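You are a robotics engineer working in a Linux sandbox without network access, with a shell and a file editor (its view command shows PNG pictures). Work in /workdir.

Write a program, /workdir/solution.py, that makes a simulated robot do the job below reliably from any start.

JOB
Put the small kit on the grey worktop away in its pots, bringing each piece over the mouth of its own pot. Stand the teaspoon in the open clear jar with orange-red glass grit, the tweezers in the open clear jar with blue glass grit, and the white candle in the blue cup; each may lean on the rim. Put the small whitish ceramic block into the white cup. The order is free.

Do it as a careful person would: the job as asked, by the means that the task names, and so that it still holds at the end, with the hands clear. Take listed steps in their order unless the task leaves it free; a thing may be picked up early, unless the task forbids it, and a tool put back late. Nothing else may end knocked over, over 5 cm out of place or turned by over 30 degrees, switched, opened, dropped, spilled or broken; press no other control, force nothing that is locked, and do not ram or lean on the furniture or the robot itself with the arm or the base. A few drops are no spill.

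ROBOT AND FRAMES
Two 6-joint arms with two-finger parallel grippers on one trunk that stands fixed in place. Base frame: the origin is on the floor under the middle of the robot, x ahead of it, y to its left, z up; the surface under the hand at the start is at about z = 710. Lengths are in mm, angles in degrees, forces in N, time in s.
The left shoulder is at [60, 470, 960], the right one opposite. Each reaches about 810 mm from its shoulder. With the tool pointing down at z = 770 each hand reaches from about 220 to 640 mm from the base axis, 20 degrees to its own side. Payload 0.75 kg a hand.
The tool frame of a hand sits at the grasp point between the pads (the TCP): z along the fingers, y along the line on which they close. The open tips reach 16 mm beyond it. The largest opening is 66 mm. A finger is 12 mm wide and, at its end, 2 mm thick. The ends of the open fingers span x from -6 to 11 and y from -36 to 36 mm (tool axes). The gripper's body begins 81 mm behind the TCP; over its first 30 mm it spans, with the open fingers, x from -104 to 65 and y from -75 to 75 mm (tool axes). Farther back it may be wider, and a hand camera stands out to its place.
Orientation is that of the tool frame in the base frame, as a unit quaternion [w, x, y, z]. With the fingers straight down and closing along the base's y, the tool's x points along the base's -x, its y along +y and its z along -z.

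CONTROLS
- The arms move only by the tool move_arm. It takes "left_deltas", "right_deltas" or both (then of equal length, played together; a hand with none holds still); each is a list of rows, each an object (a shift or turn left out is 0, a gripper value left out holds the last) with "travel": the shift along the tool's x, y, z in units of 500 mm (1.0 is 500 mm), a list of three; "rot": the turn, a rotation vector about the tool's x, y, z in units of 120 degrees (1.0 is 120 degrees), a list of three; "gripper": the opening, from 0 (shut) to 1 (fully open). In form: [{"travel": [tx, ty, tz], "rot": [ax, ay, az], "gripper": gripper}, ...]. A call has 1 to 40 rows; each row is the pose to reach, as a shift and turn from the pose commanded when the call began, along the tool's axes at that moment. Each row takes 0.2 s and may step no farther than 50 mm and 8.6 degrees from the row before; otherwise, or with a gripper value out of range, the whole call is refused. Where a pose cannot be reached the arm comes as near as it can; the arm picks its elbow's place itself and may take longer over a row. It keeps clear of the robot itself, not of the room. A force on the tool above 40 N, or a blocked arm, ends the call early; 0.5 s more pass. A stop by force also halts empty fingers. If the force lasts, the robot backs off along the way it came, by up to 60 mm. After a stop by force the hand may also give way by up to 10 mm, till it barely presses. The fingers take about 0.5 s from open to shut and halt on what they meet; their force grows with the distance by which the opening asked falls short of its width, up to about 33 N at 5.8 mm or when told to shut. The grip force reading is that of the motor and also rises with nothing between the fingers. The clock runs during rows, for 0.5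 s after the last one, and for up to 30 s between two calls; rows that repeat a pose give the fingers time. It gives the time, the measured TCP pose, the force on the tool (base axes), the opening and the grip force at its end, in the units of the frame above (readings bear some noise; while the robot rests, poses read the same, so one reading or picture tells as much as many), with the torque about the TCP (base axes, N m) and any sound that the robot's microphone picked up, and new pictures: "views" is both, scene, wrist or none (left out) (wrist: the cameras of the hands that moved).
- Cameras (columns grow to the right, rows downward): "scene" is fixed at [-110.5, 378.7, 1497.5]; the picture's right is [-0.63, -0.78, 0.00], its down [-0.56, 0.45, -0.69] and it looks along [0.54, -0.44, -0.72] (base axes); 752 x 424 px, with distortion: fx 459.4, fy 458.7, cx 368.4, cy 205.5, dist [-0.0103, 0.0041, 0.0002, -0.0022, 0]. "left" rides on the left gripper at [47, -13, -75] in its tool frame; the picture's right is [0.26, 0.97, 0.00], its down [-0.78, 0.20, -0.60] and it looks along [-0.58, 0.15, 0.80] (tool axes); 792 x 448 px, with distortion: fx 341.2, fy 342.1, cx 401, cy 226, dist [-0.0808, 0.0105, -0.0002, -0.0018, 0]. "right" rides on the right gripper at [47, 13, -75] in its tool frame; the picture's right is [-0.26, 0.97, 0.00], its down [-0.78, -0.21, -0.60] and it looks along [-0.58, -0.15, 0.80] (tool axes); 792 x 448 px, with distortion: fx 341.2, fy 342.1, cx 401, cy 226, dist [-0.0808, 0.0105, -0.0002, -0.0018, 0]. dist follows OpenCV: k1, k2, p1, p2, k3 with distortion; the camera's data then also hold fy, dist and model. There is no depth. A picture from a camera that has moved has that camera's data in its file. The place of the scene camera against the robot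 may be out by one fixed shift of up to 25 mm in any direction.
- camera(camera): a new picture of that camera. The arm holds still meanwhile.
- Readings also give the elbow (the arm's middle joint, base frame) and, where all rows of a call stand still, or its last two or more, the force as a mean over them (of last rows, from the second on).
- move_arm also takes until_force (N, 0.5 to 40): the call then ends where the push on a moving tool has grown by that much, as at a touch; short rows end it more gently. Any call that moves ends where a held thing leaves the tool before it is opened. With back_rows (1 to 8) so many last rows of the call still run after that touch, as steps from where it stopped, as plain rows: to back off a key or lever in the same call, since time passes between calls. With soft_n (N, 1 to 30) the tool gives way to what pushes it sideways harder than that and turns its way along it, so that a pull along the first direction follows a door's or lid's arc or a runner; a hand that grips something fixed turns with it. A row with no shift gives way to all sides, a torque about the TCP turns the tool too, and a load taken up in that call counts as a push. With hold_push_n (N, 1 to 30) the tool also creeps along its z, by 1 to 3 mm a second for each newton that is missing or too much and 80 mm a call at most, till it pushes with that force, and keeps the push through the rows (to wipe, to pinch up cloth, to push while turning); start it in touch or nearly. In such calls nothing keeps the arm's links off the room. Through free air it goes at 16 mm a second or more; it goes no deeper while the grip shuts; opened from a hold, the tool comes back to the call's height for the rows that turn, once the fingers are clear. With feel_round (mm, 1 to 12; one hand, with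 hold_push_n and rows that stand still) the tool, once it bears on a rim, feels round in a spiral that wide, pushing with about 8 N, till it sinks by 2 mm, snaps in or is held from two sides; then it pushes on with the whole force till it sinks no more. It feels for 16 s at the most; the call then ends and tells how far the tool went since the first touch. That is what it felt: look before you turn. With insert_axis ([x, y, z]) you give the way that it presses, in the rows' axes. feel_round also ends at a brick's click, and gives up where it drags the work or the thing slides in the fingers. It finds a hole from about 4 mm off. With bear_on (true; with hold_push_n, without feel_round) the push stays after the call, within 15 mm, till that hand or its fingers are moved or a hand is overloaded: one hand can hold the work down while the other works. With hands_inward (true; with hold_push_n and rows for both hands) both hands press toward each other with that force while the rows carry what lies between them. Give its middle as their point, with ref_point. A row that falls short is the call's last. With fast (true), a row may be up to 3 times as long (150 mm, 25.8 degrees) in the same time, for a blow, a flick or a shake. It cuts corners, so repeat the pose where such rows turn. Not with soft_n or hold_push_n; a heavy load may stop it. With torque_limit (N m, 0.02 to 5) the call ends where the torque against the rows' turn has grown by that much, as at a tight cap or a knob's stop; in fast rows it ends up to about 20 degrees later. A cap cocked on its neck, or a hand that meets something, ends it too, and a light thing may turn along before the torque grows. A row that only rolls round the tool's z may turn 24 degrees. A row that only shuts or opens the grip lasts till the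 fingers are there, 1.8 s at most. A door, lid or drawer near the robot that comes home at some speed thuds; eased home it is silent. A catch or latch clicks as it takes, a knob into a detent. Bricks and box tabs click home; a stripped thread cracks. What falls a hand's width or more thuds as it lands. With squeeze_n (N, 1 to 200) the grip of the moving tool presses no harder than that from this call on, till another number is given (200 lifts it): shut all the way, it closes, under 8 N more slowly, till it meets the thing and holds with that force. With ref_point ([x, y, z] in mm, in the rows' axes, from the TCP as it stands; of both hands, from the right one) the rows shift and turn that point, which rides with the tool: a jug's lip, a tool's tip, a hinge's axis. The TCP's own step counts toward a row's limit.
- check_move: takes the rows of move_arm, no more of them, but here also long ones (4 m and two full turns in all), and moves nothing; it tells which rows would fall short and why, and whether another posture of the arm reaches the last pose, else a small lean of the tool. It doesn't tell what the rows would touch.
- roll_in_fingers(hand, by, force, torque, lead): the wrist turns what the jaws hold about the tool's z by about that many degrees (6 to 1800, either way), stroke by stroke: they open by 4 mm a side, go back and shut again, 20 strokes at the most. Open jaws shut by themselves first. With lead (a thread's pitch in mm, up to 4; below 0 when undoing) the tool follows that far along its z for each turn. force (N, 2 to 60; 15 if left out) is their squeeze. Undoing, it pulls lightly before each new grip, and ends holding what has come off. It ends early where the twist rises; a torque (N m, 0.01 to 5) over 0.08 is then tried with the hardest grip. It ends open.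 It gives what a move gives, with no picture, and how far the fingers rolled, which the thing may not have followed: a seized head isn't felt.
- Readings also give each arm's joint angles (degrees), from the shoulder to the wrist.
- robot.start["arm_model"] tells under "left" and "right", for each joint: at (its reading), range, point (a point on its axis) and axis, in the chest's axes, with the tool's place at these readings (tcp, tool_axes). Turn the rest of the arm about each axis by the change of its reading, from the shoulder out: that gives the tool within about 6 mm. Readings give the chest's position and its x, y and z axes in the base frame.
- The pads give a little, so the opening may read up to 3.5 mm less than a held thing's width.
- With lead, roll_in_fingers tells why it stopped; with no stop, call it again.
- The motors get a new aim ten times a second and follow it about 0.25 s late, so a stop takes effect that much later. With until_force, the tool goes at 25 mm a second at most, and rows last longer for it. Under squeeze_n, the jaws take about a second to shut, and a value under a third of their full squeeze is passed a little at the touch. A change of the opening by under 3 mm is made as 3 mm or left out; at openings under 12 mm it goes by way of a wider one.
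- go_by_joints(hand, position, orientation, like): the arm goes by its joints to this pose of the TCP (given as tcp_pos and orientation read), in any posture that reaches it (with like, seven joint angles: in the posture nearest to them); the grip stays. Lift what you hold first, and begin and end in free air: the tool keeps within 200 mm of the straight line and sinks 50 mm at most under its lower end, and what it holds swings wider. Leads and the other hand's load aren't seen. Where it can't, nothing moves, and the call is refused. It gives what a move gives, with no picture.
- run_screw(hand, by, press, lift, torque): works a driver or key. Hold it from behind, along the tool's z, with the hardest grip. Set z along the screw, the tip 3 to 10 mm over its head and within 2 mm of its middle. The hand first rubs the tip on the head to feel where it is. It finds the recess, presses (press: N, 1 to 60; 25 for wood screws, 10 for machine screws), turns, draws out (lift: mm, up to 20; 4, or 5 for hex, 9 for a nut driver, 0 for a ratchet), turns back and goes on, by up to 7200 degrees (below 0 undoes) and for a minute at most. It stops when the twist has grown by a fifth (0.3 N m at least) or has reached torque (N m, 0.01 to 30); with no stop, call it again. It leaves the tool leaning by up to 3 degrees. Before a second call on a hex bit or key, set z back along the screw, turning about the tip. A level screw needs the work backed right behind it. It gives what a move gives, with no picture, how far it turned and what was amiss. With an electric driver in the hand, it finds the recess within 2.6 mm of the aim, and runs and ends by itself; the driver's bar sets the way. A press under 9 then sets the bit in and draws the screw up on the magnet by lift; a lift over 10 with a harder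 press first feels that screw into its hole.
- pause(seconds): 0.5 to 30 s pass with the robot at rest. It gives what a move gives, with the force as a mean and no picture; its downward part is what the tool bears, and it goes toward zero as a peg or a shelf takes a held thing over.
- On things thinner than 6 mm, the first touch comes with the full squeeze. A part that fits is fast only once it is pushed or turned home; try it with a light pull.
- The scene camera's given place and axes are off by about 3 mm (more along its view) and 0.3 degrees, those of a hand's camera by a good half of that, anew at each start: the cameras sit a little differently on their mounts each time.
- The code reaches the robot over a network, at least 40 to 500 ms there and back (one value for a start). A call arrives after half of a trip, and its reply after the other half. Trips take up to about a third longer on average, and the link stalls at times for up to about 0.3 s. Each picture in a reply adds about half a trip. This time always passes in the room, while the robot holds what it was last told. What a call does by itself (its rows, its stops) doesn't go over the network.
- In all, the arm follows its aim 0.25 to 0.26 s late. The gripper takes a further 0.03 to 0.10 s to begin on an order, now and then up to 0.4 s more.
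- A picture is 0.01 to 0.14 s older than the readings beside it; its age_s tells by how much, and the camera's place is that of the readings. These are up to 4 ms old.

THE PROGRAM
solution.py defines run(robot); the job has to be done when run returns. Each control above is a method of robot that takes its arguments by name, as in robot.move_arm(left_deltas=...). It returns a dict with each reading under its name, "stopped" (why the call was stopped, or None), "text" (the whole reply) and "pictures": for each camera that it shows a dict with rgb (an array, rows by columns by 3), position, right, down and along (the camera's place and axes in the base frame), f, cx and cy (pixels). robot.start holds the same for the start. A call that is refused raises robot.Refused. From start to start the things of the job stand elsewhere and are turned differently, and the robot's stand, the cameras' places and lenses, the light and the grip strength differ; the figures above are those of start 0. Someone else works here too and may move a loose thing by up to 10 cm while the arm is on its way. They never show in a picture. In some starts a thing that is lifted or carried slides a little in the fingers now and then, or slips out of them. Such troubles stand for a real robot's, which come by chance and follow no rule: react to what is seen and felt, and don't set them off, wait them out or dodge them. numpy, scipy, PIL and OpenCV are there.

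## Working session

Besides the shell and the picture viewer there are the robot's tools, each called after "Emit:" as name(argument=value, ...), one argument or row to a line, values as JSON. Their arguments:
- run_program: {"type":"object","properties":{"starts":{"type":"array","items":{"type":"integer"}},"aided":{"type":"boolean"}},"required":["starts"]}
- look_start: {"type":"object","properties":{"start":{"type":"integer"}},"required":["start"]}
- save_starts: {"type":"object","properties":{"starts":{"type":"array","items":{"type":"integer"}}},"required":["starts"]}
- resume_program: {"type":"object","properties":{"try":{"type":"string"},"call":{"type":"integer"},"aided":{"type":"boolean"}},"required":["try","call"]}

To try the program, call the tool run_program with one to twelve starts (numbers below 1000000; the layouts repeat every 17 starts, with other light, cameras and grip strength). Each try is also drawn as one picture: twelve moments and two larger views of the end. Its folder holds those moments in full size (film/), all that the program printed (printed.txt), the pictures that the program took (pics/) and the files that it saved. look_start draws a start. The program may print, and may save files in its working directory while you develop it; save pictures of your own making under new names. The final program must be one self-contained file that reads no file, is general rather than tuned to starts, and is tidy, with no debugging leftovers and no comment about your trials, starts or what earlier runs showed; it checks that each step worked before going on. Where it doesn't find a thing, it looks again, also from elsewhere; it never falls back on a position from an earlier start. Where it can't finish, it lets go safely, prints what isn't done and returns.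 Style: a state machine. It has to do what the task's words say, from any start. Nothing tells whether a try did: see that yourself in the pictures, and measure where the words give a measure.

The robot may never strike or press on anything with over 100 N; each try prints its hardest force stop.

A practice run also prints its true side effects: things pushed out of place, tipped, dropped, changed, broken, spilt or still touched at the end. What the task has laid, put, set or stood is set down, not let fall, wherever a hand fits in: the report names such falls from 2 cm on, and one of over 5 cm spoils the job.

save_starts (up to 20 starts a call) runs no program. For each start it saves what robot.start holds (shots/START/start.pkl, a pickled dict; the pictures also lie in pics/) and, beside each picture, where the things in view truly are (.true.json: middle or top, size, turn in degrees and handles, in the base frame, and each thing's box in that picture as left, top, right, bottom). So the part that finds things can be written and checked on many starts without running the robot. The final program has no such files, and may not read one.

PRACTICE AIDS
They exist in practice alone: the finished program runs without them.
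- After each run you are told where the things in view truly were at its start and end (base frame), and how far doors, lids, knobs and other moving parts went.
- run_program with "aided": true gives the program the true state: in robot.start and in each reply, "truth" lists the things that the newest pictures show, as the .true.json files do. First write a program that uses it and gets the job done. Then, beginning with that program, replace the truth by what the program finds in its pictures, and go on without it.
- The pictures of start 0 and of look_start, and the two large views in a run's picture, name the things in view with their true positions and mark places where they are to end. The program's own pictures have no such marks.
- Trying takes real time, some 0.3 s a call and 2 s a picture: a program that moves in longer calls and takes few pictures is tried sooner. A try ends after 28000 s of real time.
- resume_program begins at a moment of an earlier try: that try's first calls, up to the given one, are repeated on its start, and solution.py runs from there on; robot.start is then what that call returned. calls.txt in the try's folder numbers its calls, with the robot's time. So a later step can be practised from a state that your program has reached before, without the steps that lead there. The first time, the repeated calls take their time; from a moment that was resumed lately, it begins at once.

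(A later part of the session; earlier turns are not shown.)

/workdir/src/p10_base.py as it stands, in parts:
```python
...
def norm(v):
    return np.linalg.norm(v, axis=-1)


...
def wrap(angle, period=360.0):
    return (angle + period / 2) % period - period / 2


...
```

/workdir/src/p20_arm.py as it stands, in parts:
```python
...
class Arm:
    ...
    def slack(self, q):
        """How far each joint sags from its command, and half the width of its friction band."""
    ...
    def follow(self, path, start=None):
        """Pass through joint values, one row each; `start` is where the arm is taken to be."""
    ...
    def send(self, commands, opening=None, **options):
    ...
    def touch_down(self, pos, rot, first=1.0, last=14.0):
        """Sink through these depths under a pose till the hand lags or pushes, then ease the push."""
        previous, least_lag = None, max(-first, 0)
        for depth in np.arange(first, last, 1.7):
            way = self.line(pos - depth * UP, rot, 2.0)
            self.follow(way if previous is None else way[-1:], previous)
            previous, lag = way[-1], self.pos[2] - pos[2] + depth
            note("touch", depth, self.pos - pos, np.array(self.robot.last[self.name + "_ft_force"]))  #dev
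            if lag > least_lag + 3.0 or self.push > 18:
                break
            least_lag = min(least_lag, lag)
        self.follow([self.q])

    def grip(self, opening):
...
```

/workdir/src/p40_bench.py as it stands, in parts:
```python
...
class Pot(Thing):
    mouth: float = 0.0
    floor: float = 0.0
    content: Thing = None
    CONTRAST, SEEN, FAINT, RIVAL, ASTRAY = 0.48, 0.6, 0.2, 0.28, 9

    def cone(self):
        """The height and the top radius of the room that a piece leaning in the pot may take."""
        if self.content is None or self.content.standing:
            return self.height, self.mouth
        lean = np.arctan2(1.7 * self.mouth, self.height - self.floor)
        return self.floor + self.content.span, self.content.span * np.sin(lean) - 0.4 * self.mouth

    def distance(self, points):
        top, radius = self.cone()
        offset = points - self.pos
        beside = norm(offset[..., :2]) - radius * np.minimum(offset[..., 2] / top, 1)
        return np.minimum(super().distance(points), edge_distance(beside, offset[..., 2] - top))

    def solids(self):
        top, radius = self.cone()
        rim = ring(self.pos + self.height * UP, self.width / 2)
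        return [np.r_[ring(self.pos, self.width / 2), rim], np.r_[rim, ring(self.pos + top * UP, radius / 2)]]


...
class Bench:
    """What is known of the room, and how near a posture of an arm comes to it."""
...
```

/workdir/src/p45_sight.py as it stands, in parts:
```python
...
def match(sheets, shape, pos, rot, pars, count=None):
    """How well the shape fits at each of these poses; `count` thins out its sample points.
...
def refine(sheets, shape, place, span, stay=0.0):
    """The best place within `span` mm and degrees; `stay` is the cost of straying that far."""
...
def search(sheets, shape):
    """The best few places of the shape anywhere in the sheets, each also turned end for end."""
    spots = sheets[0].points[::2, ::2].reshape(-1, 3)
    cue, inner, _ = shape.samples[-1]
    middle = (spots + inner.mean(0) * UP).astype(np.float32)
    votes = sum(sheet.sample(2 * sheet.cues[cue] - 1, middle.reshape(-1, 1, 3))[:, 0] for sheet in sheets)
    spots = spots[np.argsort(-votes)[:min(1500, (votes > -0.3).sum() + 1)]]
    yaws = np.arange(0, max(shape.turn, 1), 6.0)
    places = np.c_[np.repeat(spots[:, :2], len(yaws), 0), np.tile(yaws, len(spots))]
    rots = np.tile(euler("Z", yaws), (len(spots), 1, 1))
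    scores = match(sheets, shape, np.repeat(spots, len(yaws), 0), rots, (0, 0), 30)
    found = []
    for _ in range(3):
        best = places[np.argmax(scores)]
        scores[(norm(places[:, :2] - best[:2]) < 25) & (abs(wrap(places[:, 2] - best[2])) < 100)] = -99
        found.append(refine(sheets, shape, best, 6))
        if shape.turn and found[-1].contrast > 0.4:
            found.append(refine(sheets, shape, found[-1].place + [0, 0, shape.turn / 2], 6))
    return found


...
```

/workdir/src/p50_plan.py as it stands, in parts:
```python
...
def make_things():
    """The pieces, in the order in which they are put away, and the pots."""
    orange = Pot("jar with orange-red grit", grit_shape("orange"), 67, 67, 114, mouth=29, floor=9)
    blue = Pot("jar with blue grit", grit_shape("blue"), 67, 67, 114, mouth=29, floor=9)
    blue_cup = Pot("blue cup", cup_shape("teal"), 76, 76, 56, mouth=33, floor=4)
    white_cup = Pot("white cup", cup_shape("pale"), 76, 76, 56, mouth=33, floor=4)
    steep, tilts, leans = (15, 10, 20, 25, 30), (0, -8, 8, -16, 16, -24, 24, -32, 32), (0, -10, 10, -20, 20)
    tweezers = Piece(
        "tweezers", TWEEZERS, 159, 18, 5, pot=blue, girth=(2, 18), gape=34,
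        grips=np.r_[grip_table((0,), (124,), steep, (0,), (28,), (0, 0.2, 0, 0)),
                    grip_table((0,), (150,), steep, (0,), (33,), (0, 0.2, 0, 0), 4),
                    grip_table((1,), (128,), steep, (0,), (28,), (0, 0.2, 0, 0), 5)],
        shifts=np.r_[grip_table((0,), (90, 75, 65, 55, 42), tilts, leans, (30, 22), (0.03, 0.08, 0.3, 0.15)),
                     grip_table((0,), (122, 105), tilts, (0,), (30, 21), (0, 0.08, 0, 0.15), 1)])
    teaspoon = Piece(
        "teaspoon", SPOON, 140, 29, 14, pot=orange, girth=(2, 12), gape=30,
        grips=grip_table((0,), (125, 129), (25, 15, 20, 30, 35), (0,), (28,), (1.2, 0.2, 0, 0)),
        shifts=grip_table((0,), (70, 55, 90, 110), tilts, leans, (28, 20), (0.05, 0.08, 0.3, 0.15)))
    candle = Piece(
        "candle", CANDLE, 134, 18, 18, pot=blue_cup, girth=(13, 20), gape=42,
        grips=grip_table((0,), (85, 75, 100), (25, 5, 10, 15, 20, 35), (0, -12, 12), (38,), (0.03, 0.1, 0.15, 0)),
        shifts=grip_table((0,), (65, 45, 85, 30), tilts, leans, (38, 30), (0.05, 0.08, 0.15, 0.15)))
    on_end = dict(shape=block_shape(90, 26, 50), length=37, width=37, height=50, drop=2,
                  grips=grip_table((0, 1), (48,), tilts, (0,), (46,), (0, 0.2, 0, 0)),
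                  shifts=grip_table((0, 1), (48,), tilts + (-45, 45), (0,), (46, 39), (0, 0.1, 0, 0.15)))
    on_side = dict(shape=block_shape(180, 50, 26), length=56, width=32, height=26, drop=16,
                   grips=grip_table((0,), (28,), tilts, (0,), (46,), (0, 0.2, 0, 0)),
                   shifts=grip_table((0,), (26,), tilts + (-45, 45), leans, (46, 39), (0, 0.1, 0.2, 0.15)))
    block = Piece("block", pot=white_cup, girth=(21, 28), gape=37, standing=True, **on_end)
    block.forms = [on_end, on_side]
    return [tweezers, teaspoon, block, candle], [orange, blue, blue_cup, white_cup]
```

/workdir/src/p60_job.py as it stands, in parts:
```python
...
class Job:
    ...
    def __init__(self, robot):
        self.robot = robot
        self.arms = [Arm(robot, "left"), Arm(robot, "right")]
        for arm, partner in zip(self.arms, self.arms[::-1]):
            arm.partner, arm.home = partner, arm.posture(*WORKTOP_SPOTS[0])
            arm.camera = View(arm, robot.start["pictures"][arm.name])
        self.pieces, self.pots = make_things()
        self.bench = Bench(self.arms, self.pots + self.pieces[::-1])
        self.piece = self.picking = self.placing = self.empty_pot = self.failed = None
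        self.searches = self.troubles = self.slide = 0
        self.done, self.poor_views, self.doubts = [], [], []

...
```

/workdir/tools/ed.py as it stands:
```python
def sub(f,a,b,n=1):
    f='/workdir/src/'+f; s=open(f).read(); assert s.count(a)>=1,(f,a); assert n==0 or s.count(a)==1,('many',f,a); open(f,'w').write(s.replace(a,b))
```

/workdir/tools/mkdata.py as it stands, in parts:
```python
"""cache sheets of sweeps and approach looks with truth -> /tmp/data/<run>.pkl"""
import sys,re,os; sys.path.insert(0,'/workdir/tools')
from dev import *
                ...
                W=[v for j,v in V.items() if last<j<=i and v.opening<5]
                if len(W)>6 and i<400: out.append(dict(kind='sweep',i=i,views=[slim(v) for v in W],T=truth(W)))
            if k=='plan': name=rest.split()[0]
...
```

```bash
cd /workdir && cat > /tmp/e4.py <<'E'
import sys; sys.path.insert(0,'/workdir/tools')
from ed import sub
sub('p50_plan.py','''    """The pieces, in the order in which they are put away, and the pots."""''','''    """The pieces in the order in which they are put away, and all things from the plainest to the faintest."""''')
sub('p50_plan.py','''    return [tweezers, teaspoon, block, candle], [orange, blue, blue_cup, white_cup]''','''    return ([tweezers, teaspoon, block, candle],
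            [orange, blue, blue_cup, white_cup, candle, block, tweezers, teaspoon])''')
sub('p60_job.py','''        self.pieces, self.pots = make_things()
        self.bench = Bench(self.arms, self.pots + self.pieces[::-1])
''','''        self.pieces, things = make_things()
        self.pots = [piece.pot for piece in self.pieces]
        self.bench = Bench(self.arms, things)
''')
sub('p45_sight.py','''    scores = match(sheets, shape, np.repeat(spots, len(yaws), 0), rots, (0, 0), 30)
    found = []
    for _ in range(3):
        best = places[np.argmax(scores)]
        scores[(norm(places[:, :2] - best[:2]) < 25) & (abs(wrap(places[:, 2] - best[2])) < 100)] = -99
        found.append(refine(sheets, shape, best, 6))
        if shape.turn and found[-1].contrast > 0.4:
            found.append(refine(sheets, shape, found[-1].place + [0, 0, shape.turn / 2], 6))
    return found
''','''    scores = match(sheets, shape, np.repeat(spots, len(yaws), 0), rots, (0, 0), 45)
    found = []
    for _ in range(4):
        best = places[np.argmax(scores)]
        scores[(norm(places[:, :2] - best[:2]) < 25) & (abs(wrap(places[:, 2] - best[2])) < 100)] = -99
        rough = refine(sheets, shape, best, 8)
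        if rough.contrast > 0.35:
            found += [refine(sheets, shape, rough.place + [0, 0, turn], 6) for turn in {0, shape.turn / 2}]
    return found
''')
sub('p40_bench.py','0.48, 0.6, 0.2, 0.28, 9','0.48, 0.6, 0.2, 0.45, 10')
sub('p50_plan.py','girth=(2, 12)','girth=(0.8, 12)')
sub('p50_plan.py','girth=(2, 18)','girth=(0.8, 18)')
sub('p20_arm.py','if lag > least_lag + 3.0 or','if lag > least_lag + 3.8 or')
sub('p20_arm.py','''            least_lag = min(least_lag, lag)
        self.follow([self.q])
''','''            least_lag = min(least_lag, lag)
        self.send([self.reading - self.slack(self.q)[0]])
''')
E
python3 /tmp/e4.py; grep -ln "make_things" tools/*.py; sed -i 's/pieces,pots=S.make_things(); b=S.Bench(\(arms\|\[\]\),pots+pieces\[::-1\])/pieces,things=S.make_things(); b=S.Bench(\1,things)/' tools/dev.py; grep -n "make_things" tools/*.py | cut -c1-170
sed -i 's/len(W)>6 and i<400/len(W)>6 and i<340/' tools/mkdata.py; OMP_NUM_THREADS=1 python3 tools/mkdata.py 013_start0 013_start1 013_start2 013_start3 013_start6 013_start14 012_start9
```

```text
tools/dev.py
tools/holdtest2.py
tools/dev.py:78:    pieces,things=S.make_things(); b=S.Bench(arms,things); b.shelf_x,b.edge_x=X['cal'][1:]
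tools/dev.py:85:    sx,ex,out=pickle.load(open(f'/tmp/data/{run}.pkl','rb')); pieces,things=S.make_things(); b=S.Bench([],things); b.shelf_x,b.edge_x=sx,ex
tools/holdtest2.py:5:C=pickle.load(open('/tmp/hold.pkl','rb')); P={p.name:p for p in S.make_things()[0]}
013_start0 26
013_start1 36
013_start2 23
013_start3 25
013_start6 28
013_start14 37
012_start9 48
```

```bash
cd /workdir && ls src tools runs | head -120 && wc -l src/*.py
```

```text
runs:
002_start0
003_start0
003_start1
003_start3
004_start7
005_start0
006_start0
007_start0
008_start11
008_start14
008_start15
008_start16
008_start2
008_start24
008_start9
009_start0
009_start1
010_start0
010_start1
011_start3
011_start4
011_start5
012_start4
012_start5
012_start9
013_start0
013_start1
013_start14
013_start2
013_start3
013_start6

src:
dev_log.py
p10_base.py
p20_arm.py
p30_view.py
p35_shape.py
p40_bench.py
p45_sight.py
p50_plan.py
p60_job.py
x_common.py
x_survey.py
x_survey2.py
x_try1.py

tools:
bamodel.py
blockview.py
caltest.py
common.py
cropview.py
dev.py
ed.py
findtest.py
fric.py
holdtest.py
holdtest2.py
kin.py
layout.py
mkdata.py
mkhold.py
movetest.py
n.sh
plantest.py
posetest.py
see.py
sfm.py
summ.py
truepose.py
   44 src/dev_log.py
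   89 src/p10_base.py
  212 src/p20_arm.py
  174 src/p30_view.py
   80 src/p35_shape.py
  214 src/p40_bench.py
  284 src/p45_sight.py
  318 src/p50_plan.py
  361 src/p60_job.py
   39 src/x_common.py
   25 src/x_survey.py
   55 src/x_survey2.py
   93 src/x_try1.py
 1988 total
```

```bash
cd /workdir && cat src/p10_base.py src/p20_arm.py
```

```text
"""Put the small kit on the worktop away in its pots.

The arms first photograph the bench and work out the zero errors of their joints from the
pictures. Then each piece is found, gripped, turned upright, checked over its pot with the
other hand's camera, lowered to the pot's floor and let go.

Lengths are in mm and angles in degrees. Poses are true poses in the base frame.
"""
import itertools
from dataclasses import dataclass
from enum import Enum

import cv2
import numpy as np
from scipy.spatial.transform import Rotation

TABLE_Z = 710.0
FULL_OPENING = 66.0
HOVER = 90.0
OVER_RIM = 28.0
UP = np.array([0.0, 0.0, 1.0])
TOOL_DOWN = np.diag([-1.0, 1.0, -1.0])
FINGERTIPS = np.array([(x, y, 17.0) for x in (-4.0, 7.0) for y in (-1.0, 1.0)])


class Trouble(Exception):
    """A step did not work out."""


class Stopped(Trouble):
    """The robot ended a move early."""


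class Moved(Trouble):
    """A thing is not seen where it was."""


# ------------------------------------------------------------------ geometry

def norm(v):
    return np.linalg.norm(v, axis=-1)


def unit(v):
    return v / np.maximum(norm(v), 1e-9)[..., None]


def euler(axes, *angles):
    """Rotation matrices for turns about the moving axes; the angles may be arrays."""
    angles = np.stack(np.broadcast_arrays(*angles), -1)
    flat = Rotation.from_euler(axes, angles.reshape(-1, len(axes)), degrees=True)
    return flat.as_matrix().reshape(angles.shape[:-1] + (3, 3))


def turn_matrix(rotvec):
    return Rotation.from_rotvec(rotvec, degrees=True).as_matrix()


def turn_vector(matrix):
    return Rotation.from_matrix(matrix).as_rotvec(degrees=True)


def wrap(angle, period=360.0):
    return (angle + period / 2) % period - period / 2


def heading(angle):
    """The level unit vector at this angle from the base's x."""
    a = np.radians(angle)
    return np.stack([np.cos(a), np.sin(a), 0 * a], -1)


def bearing(v):
    return np.degrees(np.arctan2(v[..., 1], v[..., 0]))


def ring(centre, radius, count=24):
    return centre + radius * heading(np.arange(count) * 360.0 / count)


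def grid(*axes):
    return np.array(list(itertools.product(*axes)), float)


def carried(points, pos, rot):
    """Points given in a tool's frame, in the base frame; pos and rot may be stacks."""
    return pos[..., None, :] + points @ np.swapaxes(rot, -1, -2)


# ------------------------------------------------------------------ the arms

class Arm:
    """One arm: its kinematics, and moves that make up for its joints' sag and friction.

    Joint values are true angles, that is the readings plus the calibrated zero errors.
    """

    JOINTS = [0, 1, 3, 4, 5, 6]
    ROW_MM, ROW_DEG, ROWS = 40.0, 7.0, 40

    def __init__(self, robot, name):
        self.robot, self.name = robot, name
        model, chest = robot.start["arm_model"][name], robot.start["chest position"]
        points = np.array(model["point"])[self.JOINTS] + chest
        self.shoulder = points[1]
        self.side = np.sign(self.shoulder[1])
        self.spin = np.sign(model["axis"][0][2])
        self.upper, self.fore = norm(points[2] - points[1]), norm(points[4] - points[2])
        self.hand = norm(np.array(model["tcp"]) + chest - points[4])
        outward = (points[2] - points[1]) @ heading(self.spin * model["at"][0])
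        self.crank = np.degrees(np.arcsin(outward / self.upper)) - model["at"][1]
        self.limits = np.array(model["range"])[self.JOINTS]
        self.zero, self.mount, self.shift = np.zeros(6), np.zeros(6), np.zeros(3)
        self.command = self.partner = self.camera = self.home = self.hold = None
        self.read(robot.start)

    # kinematics

    def links(self, q):
        """Elbow, wrist, TCP and tool orientation for joint values of shape (..., 6)."""
        a, b, c, d, e, f = np.moveaxis(np.asarray(q, float), -1, 0)
        elbow = self.shoulder + self.upper * euler("ZY", self.spin * a, b + self.crank)[..., 2]
        forearm = euler("ZY", self.spin * a, b + c)
        wrist = elbow + self.fore * forearm[..., 2]
        rot = forearm @ euler("ZYZ", self.spin * d, e, self.spin * f)
        return elbow, wrist, wrist + self.hand * rot[..., 2], rot

    def pose_at(self, q):
        return self.links(q)[2:]

    def solve(self, pos, rot, branch):
        """Joint values for tool poses, wrist bent to the side `branch`; NaN out of reach."""
        reach = pos - self.hand * rot[..., 2] - self.shoulder
        span = norm(reach)
        with np.errstate(invalid="ignore"):
            lift = np.arccos((self.upper ** 2 + span ** 2 - self.fore ** 2) / (2 * self.upper * span))
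            drop = np.arccos((self.fore ** 2 + span ** 2 - self.upper ** 2) / (2 * self.fore * span))
        slope = np.arccos(reach[..., 2] / span)
        b = np.degrees(slope - lift) - self.crank
        pitch = np.degrees(slope + drop)
        m = np.swapaxes(euler("ZY", bearing(reach), np.nan_to_num(pitch)), -1, -2) @ rot
        d = np.degrees(np.arctan2(branch * m[..., 1, 2], branch * m[..., 0, 2]))
        e = branch * np.degrees(np.arccos(np.clip(m[..., 2, 2], -1, 1)))
        f = np.degrees(np.arctan2(branch * m[..., 2, 1], -branch * m[..., 2, 0]))
        return np.stack([self.spin * bearing(reach), b, pitch - b,
                         self.spin * d, e, self.spin * f], -1)

    def solve_near(self, pos, rot, q):
        options = np.array([self.solve(pos, rot, branch) for branch in (1, -1)])
        return options[np.argmin(np.nan_to_num(norm(options - q), nan=1e9))]

    def posture(self, x, y, z, yaw, tilt, roll):
        """Joint values for a pose that is given for the left hand and mirrored for the right."""
        rot = euler("ZY", yaw * self.side, -tilt) @ TOOL_DOWN @ euler("Z", roll * self.side)
        options = np.array([self.solve(np.array([x, y * self.side, z]), rot, branch) for branch in (1, -1)])
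        return options[np.argmin(np.nan_to_num(abs(options[:, 3])) + 1000 * (self.leeway(options) < 3))]

    def leeway(self, q):
        """Degrees left to the nearest joint stop; negative out of reach."""
        reading = q - self.zero
        left = np.minimum(reading - self.limits[:, 0], self.limits[:, 1] - reading)
        return np.nan_to_num(left.min(-1), nan=-99.0)

    def line(self, pos, rot=None, step=8.0):
        """Joint values along the straight way from the present pose."""
        rot = self.rot if rot is None else rot
        turn = turn_vector(rot @ self.rot.T)
        count = int(max(norm(pos - self.pos) / step, 3 * norm(turn) / step)) + 1
        path = [self.q]
        for t in np.linspace(0, 1, count + 1)[1:]:
            path.append(self.solve_near(self.pos + t * (pos - self.pos),
                                        turn_matrix(t * turn) @ self.rot, path[-1]))
        path = np.array(path[1:])
        if self.leeway(path).min() < 0:
            raise Trouble(f"the {self.name} hand can't reach along that line")
        return path

    # readings and moves

    def read(self, reply):
        self.reading = np.array(reply[self.name + "_joint angles"])[self.JOINTS]
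        self.opening = reply[self.name + "_gripper_width"]
        self.push = reply[self.name + "_ft_force"][2]
        self.read_pos = np.array(reply[self.name + "_tcp_pos"])
        self.update_pose()

    def update_pose(self):
        self.q = self.reading + self.zero
        pos, self.rot = self.pose_at(self.q)
        self.pos = pos + self.read_pos + self.shift - self.pose_at(self.reading)[0]

    def set_errors(self, errors):
        """Adopt the joints' zero errors, the camera mount's error and the shoulder's."""
        self.shoulder = self.shoulder + errors[12:] - self.shift
        self.zero, self.mount, self.shift = errors[:6], errors[6:12], errors[12:]
        self.update_pose()

    def slack(self, q):
        """How far each joint sags from its command, and half the width of its friction band."""
        elbow, wrist, tcp, _ = self.links(q)
        out = heading(self.spin * q[0])
        upper, fore, hand = (np.array([elbow - self.shoulder, wrist - elbow, tcp - wrist]) @ out) / 300
        shoulder = 0.09 + 0.94 * upper + 0.72 * fore + 0.1 * hand
        sag = np.array([0, shoulder, 0.11 + 0.2 * fore + 0.17 * hand, 0,
                        0.38 * hand * np.cos(np.radians(q[3])), 0])
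        return sag, np.array([0.19, 0.7 + 0.33 * abs(shoulder), 0.56, 0.3, 0.3, 0.3])

    def aim(self, q, previous, command):
        """The command that brings each joint from `previous` to `q`."""
        sag, band = self.slack(q)
        middle = q - self.zero - sag
        step = q - previous
        return np.where(abs(step) > 0.04, middle + band * np.sign(step),
                        np.clip(command, middle - band, middle + band))

    def swing(self, q):
        """Go to joint values through free air; a long move that is refused is tried in halves."""
        command = self.aim(q, self.q, q - self.zero)
        pos, rot = self.pose_at(command)
        x, y, z, w = Rotation.from_matrix(rot).as_quat()
        try:
            reply = self.robot.go_by_joints(hand=self.name, position=(pos - self.shift).tolist(),
                                            orientation=[w, x, y, z], like=np.insert(command, 2, 0.0).tolist())
        except self.robot.Refused as refusal:
            if abs(q - self.q).max() < 16:
                raise Trouble(f"the {self.name} arm refused a move: {refusal}")
            self.swing((self.q + q) / 2)
            return self.swing(q)
        self.command = command
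        self.finish(reply)
        if norm(self.pos - self.pose_at(q)[0]) > 30:
            raise Stopped(f"the {self.name} arm did not arrive")

    def follow(self, path, start=None):
        """Pass through joint values, one row each; `start` is where the arm is taken to be."""
        commands, previous = [self.command], self.q if start is None else start
        for q in path:
            command = self.aim(q, previous, commands[-1])
            (p0, r0), (p1, r1) = self.pose_at(commands[-1]), self.pose_at(command)
            count = int(max(norm(p1 - p0) / self.ROW_MM, norm(turn_vector(r0.T @ r1)) / self.ROW_DEG)) + 1
            commands.extend(np.linspace(commands[-1], command, count + 1)[1:])
            previous = q
        for first in range(1, len(commands), self.ROWS):
            self.send(commands[first:first + self.ROWS])

    def glide(self, pos, rot=None, step=8.0):
        self.follow(self.line(pos, rot, step))

    def send(self, commands, opening=None, **options):
        origin, axes = self.pose_at(self.command)
        rows = []
        for pos, rot in zip(*self.pose_at(np.array(commands))):
            rows.append({"travel": ((pos - origin) @ axes / 500).tolist(),
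                         "rot": (turn_vector(axes.T @ rot) / 120).tolist()})
            if opening is not None:
                rows[-1]["gripper"] = float(np.clip(opening / FULL_OPENING, 0, 1))
        reply = self.robot.move_arm(**{self.name + "_deltas": rows}, **options)
        self.command = commands[-1]
        self.finish(reply)
        return reply

    def finish(self, reply):
        """Take in a reply. After a stop, the robot commands the pose at which it stands."""
        self.read(reply)
        if reply["stopped"]:
            self.command = self.reading.copy()
            raise Stopped(f"the {self.name} arm stopped: {reply['stopped']}")
        if self.hold and self.empty:
            raise Stopped(f"the {self.hold.piece.name} slipped out of the {self.name} hand")

    @property
    def empty(self):
        return self.hold is None or self.opening < self.hold.piece.girth[0]

    def settle(self, pos, rot, within=1.5):
        """Trim the pose till the TCP is where it should be."""
        for _ in range(4):
            if norm(pos - self.pos) < within and norm(turn_vector(rot @ self.rot.T)) < 1.5:
                break
            self.glide(pos, rot)

    def touch_down(self, pos, rot, first=1.0, last=14.0):
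        """Sink through these depths under a pose till the hand lags or pushes, then ease the push."""
        previous, least_lag = None, max(-first, 0)
        for depth in np.arange(first, last, 1.7):
            way = self.line(pos - depth * UP, rot, 2.0)
            self.follow(way if previous is None else way[-1:], previous)
            previous, lag = way[-1], self.pos[2] - pos[2] + depth
            note("touch", depth, self.pos - pos, np.array(self.robot.last[self.name + "_ft_force"]))  #dev
            if lag > least_lag + 3.8 or self.push > 18:
                break
            least_lag = min(least_lag, lag)
        self.send([self.reading - self.slack(self.q)[0]])

    def grip(self, opening):
        self.send([self.command], opening)

    def look(self):
        return View(self, self.send([self.command], views="wrist")["pictures"][self.name])
```

```bash
cd /workdir && cat src/p30_view.py src/p35_shape.py
```

```text
# ------------------------------------------------------------------ pictures

class View:
    """A picture from a hand's camera, with the camera's calibrated pose."""

    def __init__(self, arm, picture):
        self.arm, self.reading, self.opening = arm, arm.reading, arm.opening
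        self.partner_reading, self.partner_opening = arm.partner.reading, arm.partner.opening
        self.rgb = np.ascontiguousarray(picture["rgb"])
        self.focal = np.array([picture["f"], picture.get("fy", picture["f"])])
        self.centre = np.array([picture["cx"], picture["cy"]])
        self.dist = np.array(picture.get("dist", np.zeros(5)), float)
        pos, rot = arm.pose_at(arm.reading)
        axes = np.array([picture["right"], picture["down"], picture["along"]]).T
        self.tool_pos = (np.array(picture["position"]) + arm.shift - pos) @ rot
        self.tool_rot = rot.T @ Rotation.from_matrix(axes).as_matrix()
        self.pos, self.rot = self.pose_for(arm.zero, arm.mount, arm.shift)
        self.mask_robot()

    def mask_robot(self):
        """Mark as not free what the hand's own fingers and the other arm cover."""
        self.free = np.ones(self.rgb.shape[:2], np.uint8)
        for part in finger_parts(self.opening):
            self.blot((part - self.tool_pos) @ self.tool_rot - self.arm.mount[3:])
        partner = self.arm.partner
        for part in arm_parts(partner, self.partner_reading + partner.zero, self.partner_opening):
            self.blot((part - self.pos) @ self.rot)

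    def blot(self, local):
        local = local[local[:, 2] > 0]
        if len(local):
            hull = cv2.convexHull(np.round(self.pixels(local)).astype(np.int32))
            cv2.fillConvexPoly(self.free, hull, 0)
            cv2.polylines(self.free, [hull], True, 0, 14)

    def pose_for(self, zero, mount, shift):
        """The camera's pose, given the errors of the joints' zeros, its mount and the shoulder."""
        pos, rot = self.arm.pose_at(self.reading + zero)
        return (pos + shift - self.arm.shift + rot @ (self.tool_pos + self.tool_rot @ mount[3:]),
                rot @ self.tool_rot @ turn_matrix(mount[:3]))

    def pixels(self, local):
        """Where points given in the camera's frame fall in the picture."""
        xy = local[..., :2] / np.maximum(local[..., 2:], 1e-3)
        xy = xy / np.maximum(norm(xy) / 3, 1)[..., None]
        x, y = xy[..., 0], xy[..., 1]
        k1, k2, p1, p2, k3 = self.dist
        r2 = x * x + y * y
        gain = 1 + r2 * (k1 + r2 * (k2 + r2 * k3))
        bent = np.stack([x * gain + 2 * p1 * x * y + p2 * (r2 + 2 * x * x),
                         y * gain + p1 * (r2 + 2 * y * y) + 2 * p2 * x * y], -1)
        return bent * self.focal + self.centre

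    def project(self, points):
        return self.pixels((points - self.pos) @ self.rot)

    def normalised(self, pixels):
        """Undistorted image coordinates of pixels, as points one unit before the camera."""
        flat = ((np.asarray(pixels, float) - self.centre) / self.focal).reshape(-1, 1, 2)
        xy = cv2.undistortPoints(flat, np.eye(3), self.dist).reshape(-1, 2)
        return np.c_[xy, np.ones(len(xy))]


# ------------------------------------------------------------------ self-calibration

def feature_tracks(views):
    """Features that show in three or more views, as lists of (view index, image coordinates)."""
    sift, matcher = cv2.SIFT_create(1500, contrastThreshold=0.02), cv2.BFMatcher()
    spots, descriptors = [], []
    for view in views:
        keys, found = sift.detectAndCompute(cv2.cvtColor(view.rgb, cv2.COLOR_RGB2GRAY), view.free)
        spots.append(view.normalised([np.subtract(k.pt, 0.25) for k in keys]) if keys else [])
        descriptors.append(found)
    parent = {}

    def root(node):
        while parent.setdefault(node, node) != node:
            node = parent[node]
        return node

    for i, j in itertools.combinations(range(len(views)), 2):
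        if min(len(spots[i]), len(spots[j])) < 12:
            continue
        pairs = np.array([(a.queryIdx, a.trainIdx)
                          for a, b in matcher.knnMatch(descriptors[i], descriptors[j], k=2)
                          if a.distance < 0.72 * b.distance], int).reshape(-1, 2)
        rays_i = unit(spots[i][pairs[:, 0]] @ views[i].rot.T)
        rays_j = unit(spots[j][pairs[:, 1]] @ views[j].rot.T)
        depths = np.arange(120.0, 900.0, 20.0)[:, None, None]
        miss = norm(unit(views[i].pos + depths * rays_i - views[j].pos) - rays_j)
        pairs = pairs[miss.min(0) < 0.2]
        if len(pairs) < 10:
            continue
        _, agree = cv2.findEssentialMat(spots[i][pairs[:, 0], :2], spots[j][pairs[:, 1], :2], np.eye(3),
                                        cv2.RANSAC, 0.999, 1.0 / views[i].focal[0])
        if agree is not None and agree.sum() >= 10:
            for a, b in pairs[agree.ravel() > 0]:
                parent[root((i, a))] = root((j, b))
    groups = {}
    for node in list(parent):
        groups.setdefault(root(node), []).append(node)
    return [[(i, spots[i][k]) for i, k in group] for group in groups.values()
            if len({i for i, _ in group}) == len(group) >= 3]


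def calibrate(arms, views):
    """Bundle adjustment for the joints' zero errors and the cameras' mounts.

    Sets them in the arms, corrects the views' poses and returns the well-seen feature points.
    """
    tracks = feature_tracks(views)
    if len(tracks) < 40:
        raise Trouble("too few features to calibrate the arms")
    seen_in = np.array([i for track in tracks for i, _ in track])
    point_of = np.array([k for k, track in enumerate(tracks) for _ in track])
    spots = np.array([spot for track in tracks for _, spot in track])
    of_arm = [0.6, 0.6, 0.6, 2.5, 2.5, 2.5] + [0.2, 0.2, 0.2, 1.5, 1.5, 4.0] + [6.0, 6.0, 2.0]
    of_view = [0.1, 0.1, 0.1, 0.5, 0.5, 0.5]
    spread = np.array(of_arm * len(arms) + of_view * len(views))
    own = np.array([np.r_[15 * arms.index(view.arm) + np.arange(15), 15 * len(arms) + 6 * i + np.arange(6)]
                    for i, view in enumerate(views)])

    def poses(values):
        both = [view.pose_for(v[:6], v[6:12] + v[15:], v[12:15]) for view, v in zip(views, values)]
        return np.array([b[0] for b in both]), np.array([b[1] for b in both])

    def errors(pose, points):
        local = np.einsum("ni,nij->nj", points[point_of] - pose[0][seen_in], pose[1][seen_in])
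        return (local[:, :2] / np.maximum(local[:, 2:], 20) - spots[:, :2]) * views[0].focal[0]

    def summed(index, terms, size):
        total = np.zeros((size,) + terms.shape[1:])
        np.add.at(total, index, terms)
        return total

    params = np.zeros(len(spread))
    pos, rot = poses(params[own])
    rays = unit(np.einsum("nij,nj->ni", rot[seen_in], spots))
    points = summed(point_of, pos[seen_in] + 400 * rays, len(tracks)) / np.bincount(point_of)[:, None]
    for step in range(30):
        pose = poses(params[own])
        error = errors(pose, points)
        weight = 1 / (1 + norm(error) ** 2 / max(0.7, 40 * 0.75 ** step) ** 2) / 0.5 ** 2
        by_own = np.stack([errors(poses(params[own] + d), points) - error for d in 1e-3 * np.eye(21)], 2) * 1e3
        by_point = np.stack([errors(pose, points + d) - error for d in 1e-2 * np.eye(3)], 2) * 1e2
        by_param = np.zeros((len(error), 2, len(params)))
        np.put_along_axis(by_param, own[seen_in][:, None, :].repeat(2, 1), by_own, 2)
        weighted = by_param * weight[:, None, None]
        point_t = np.swapaxes(by_point, 1, 2) * weight[:, None, None]
        point_inverse = np.linalg.inv(summed(point_of, point_t @ by_point, len(tracks)) + 1e-4 * np.eye(3))
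        point_pull = summed(point_of, point_t @ error[:, :, None], len(tracks))
        link = summed(point_of, point_t @ by_param, len(tracks))
        flat_link = link.reshape(-1, len(params)).T
        normal = (weighted.reshape(-1, len(params)).T @ by_param.reshape(-1, len(params))
                  - flat_link @ (point_inverse @ link).reshape(-1, len(params)) + np.diag(spread ** -2))
        pull = (weighted.reshape(-1, len(params)).T @ error.ravel() + params / spread ** 2
                - flat_link @ (point_inverse @ point_pull).ravel())
        change = -np.linalg.solve(normal, pull)
        params += change
        points -= np.clip(point_inverse @ (point_pull + link @ change[:, None]), -60, 60)[:, :, 0]

    pose = poses(params[own])
    good = norm(errors(pose, points)) < 1.5
    for k, arm in enumerate(arms):
        if sum(good[seen_in == i].sum() >= 10 for i, view in enumerate(views) if view.arm is arm) < 5:
            raise Trouble(f"too few good views to calibrate the {arm.name} arm")
    for k, arm in enumerate(arms):
        arm.set_errors(params[15 * k:15 * k + 15])
    for view, pos, rot in zip(views, *pose):
        view.pos, view.rot = pos, rot
        view.mask_robot()
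    return points[np.bincount(point_of, good) >= 3]


# ------------------------------------------------------------------ shapes

@dataclass
class Shape:
    """How a thing looks. The origin is its middle on the worktop, and x points to its foot.

    `parts` are convex solids, each with the cue that marks it in a picture. `samples` are
    points just inside and outside the outline, by cue. It looks the same after `turn` degrees.
    """
    turn: float
    parts: list
    samples: list

    def solids(self, pos, rot):
        return [carried(part, pos, rot) for _, part in self.parts]


def lofted(turn, *runs):
    """A shape from runs of cross-sections, each run headed by its cue."""
    parts = [(cue, np.concatenate(pair)) for cue, *cuts in runs for pair in zip(cuts, cuts[1:])]
    samples = []
    for cue, *cuts in runs:
        skin = [np.linspace(a, b, int(norm(a - b).max() / 7) + 1, endpoint=False)
                for a, b in zip(cuts, cuts[1:])]
        skin = np.concatenate(skin + [cuts[-1][None]])
        spine = skin.mean(1, keepdims=True)
        halo = skin + 4 * unit(skin - spine)
        ends = [skin[i] + 4 * unit(spine[i] - spine[j]) for i, j in ((0, 1), (-1, -2))]
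        inner = np.concatenate([skin - 0.7 * unit(skin - spine), spine], 1).reshape(-1, 3)
        samples.append((cue, inner, np.concatenate([halo.reshape(-1, 3)] + ends)))
    return Shape(turn, parts, samples)


def oval(x, half_width, low, high):
    a = np.radians(np.arange(8) * 45.0)
    return np.c_[np.full(8, x), half_width * np.cos(a), (low + high + (high - low) * np.sin(a)) / 2]


def block_shape(turn, length, height):
    """A block is known by its top face, as its sides may look as grey as the worktop."""
    def outline(z, grow=0.0):
        corners = np.array([(1, 1), (-1, 1), (-1, -1), (1, -1)]) * [length / 2 + grow, 13 + grow]
        edge = np.linspace(corners, np.roll(corners, 1, 0), 8, endpoint=False).reshape(-1, 2)
        return np.c_[edge, np.full(len(edge), z)]

    parts = [("pale", outline(height)), (None, np.r_[outline(0), outline(height)])]
    return Shape(turn, parts, [("light", outline(height, -1.5), outline(height, 1.5)),
                               ("pale", outline(height, -4), outline(height, 6))])


def cup_shape(cue):
    return lofted(0, (cue, ring(0 * UP, 30, 16), ring(55 * UP, 37, 16)))


def grit_shape(cue):
    return lofted(0, (cue, ring(5 * UP, 30, 24), ring(16 * UP, 29, 24)))


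def rod(*runs):
    """A long shape from runs of ovals, with extra samples that pin down its ends."""
    shape = lofted(360, *[(cue, *[oval(*cut) for cut in cuts]) for cue, *cuts in runs])
    for (cue, *cuts), end, outward in ((runs[0], 0, -1), (runs[-1], -1, 1)):
        xs, half_widths, lows, highs = np.array(cuts, float).T
        back, side = grid(np.arange(1.0, 12.0, 1.5), (-0.7, 0, 0.7)).T
        x = xs[end] - outward * back
        level = np.interp(x, xs, (lows + highs) / 2)
        inner = np.c_[x, side * np.interp(x, xs, half_widths), level]
        beyond = np.c_[xs[end] + outward * back, side * half_widths[end], level]
        beside = np.c_[x, np.sign(side) * (np.interp(x, xs, half_widths) + 3), level][side != 0]
        shape.samples.insert(0, (cue, inner, np.r_[beyond, beside]))
    return shape


TWEEZERS = rod(("black", (-79, 8.5, 0, 2), (-64, 8.5, 0, 2), (-58, 4, 0, 2), (-37, 4, 0, 2)),
               ("metal", (-34, 4, 0, 3), (-10, 5.5, 0, 4), (25, 5.5, 0, 5), (70, 1.5, 0, 7)))
SPOON = rod(("metal", (-69, 4, 0, 3), (21, 2.5, 11, 13), (27, 7, 8, 13), (36, 13, 2, 12), (50, 14, 0, 11),
             (61, 11, 3, 10), (69, 4, 7, 9)))
CANDLE = rod(("pale", (-68, 2, 7, 11), (-58, 9, 0, 18), (67, 9, 0, 18)))
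```

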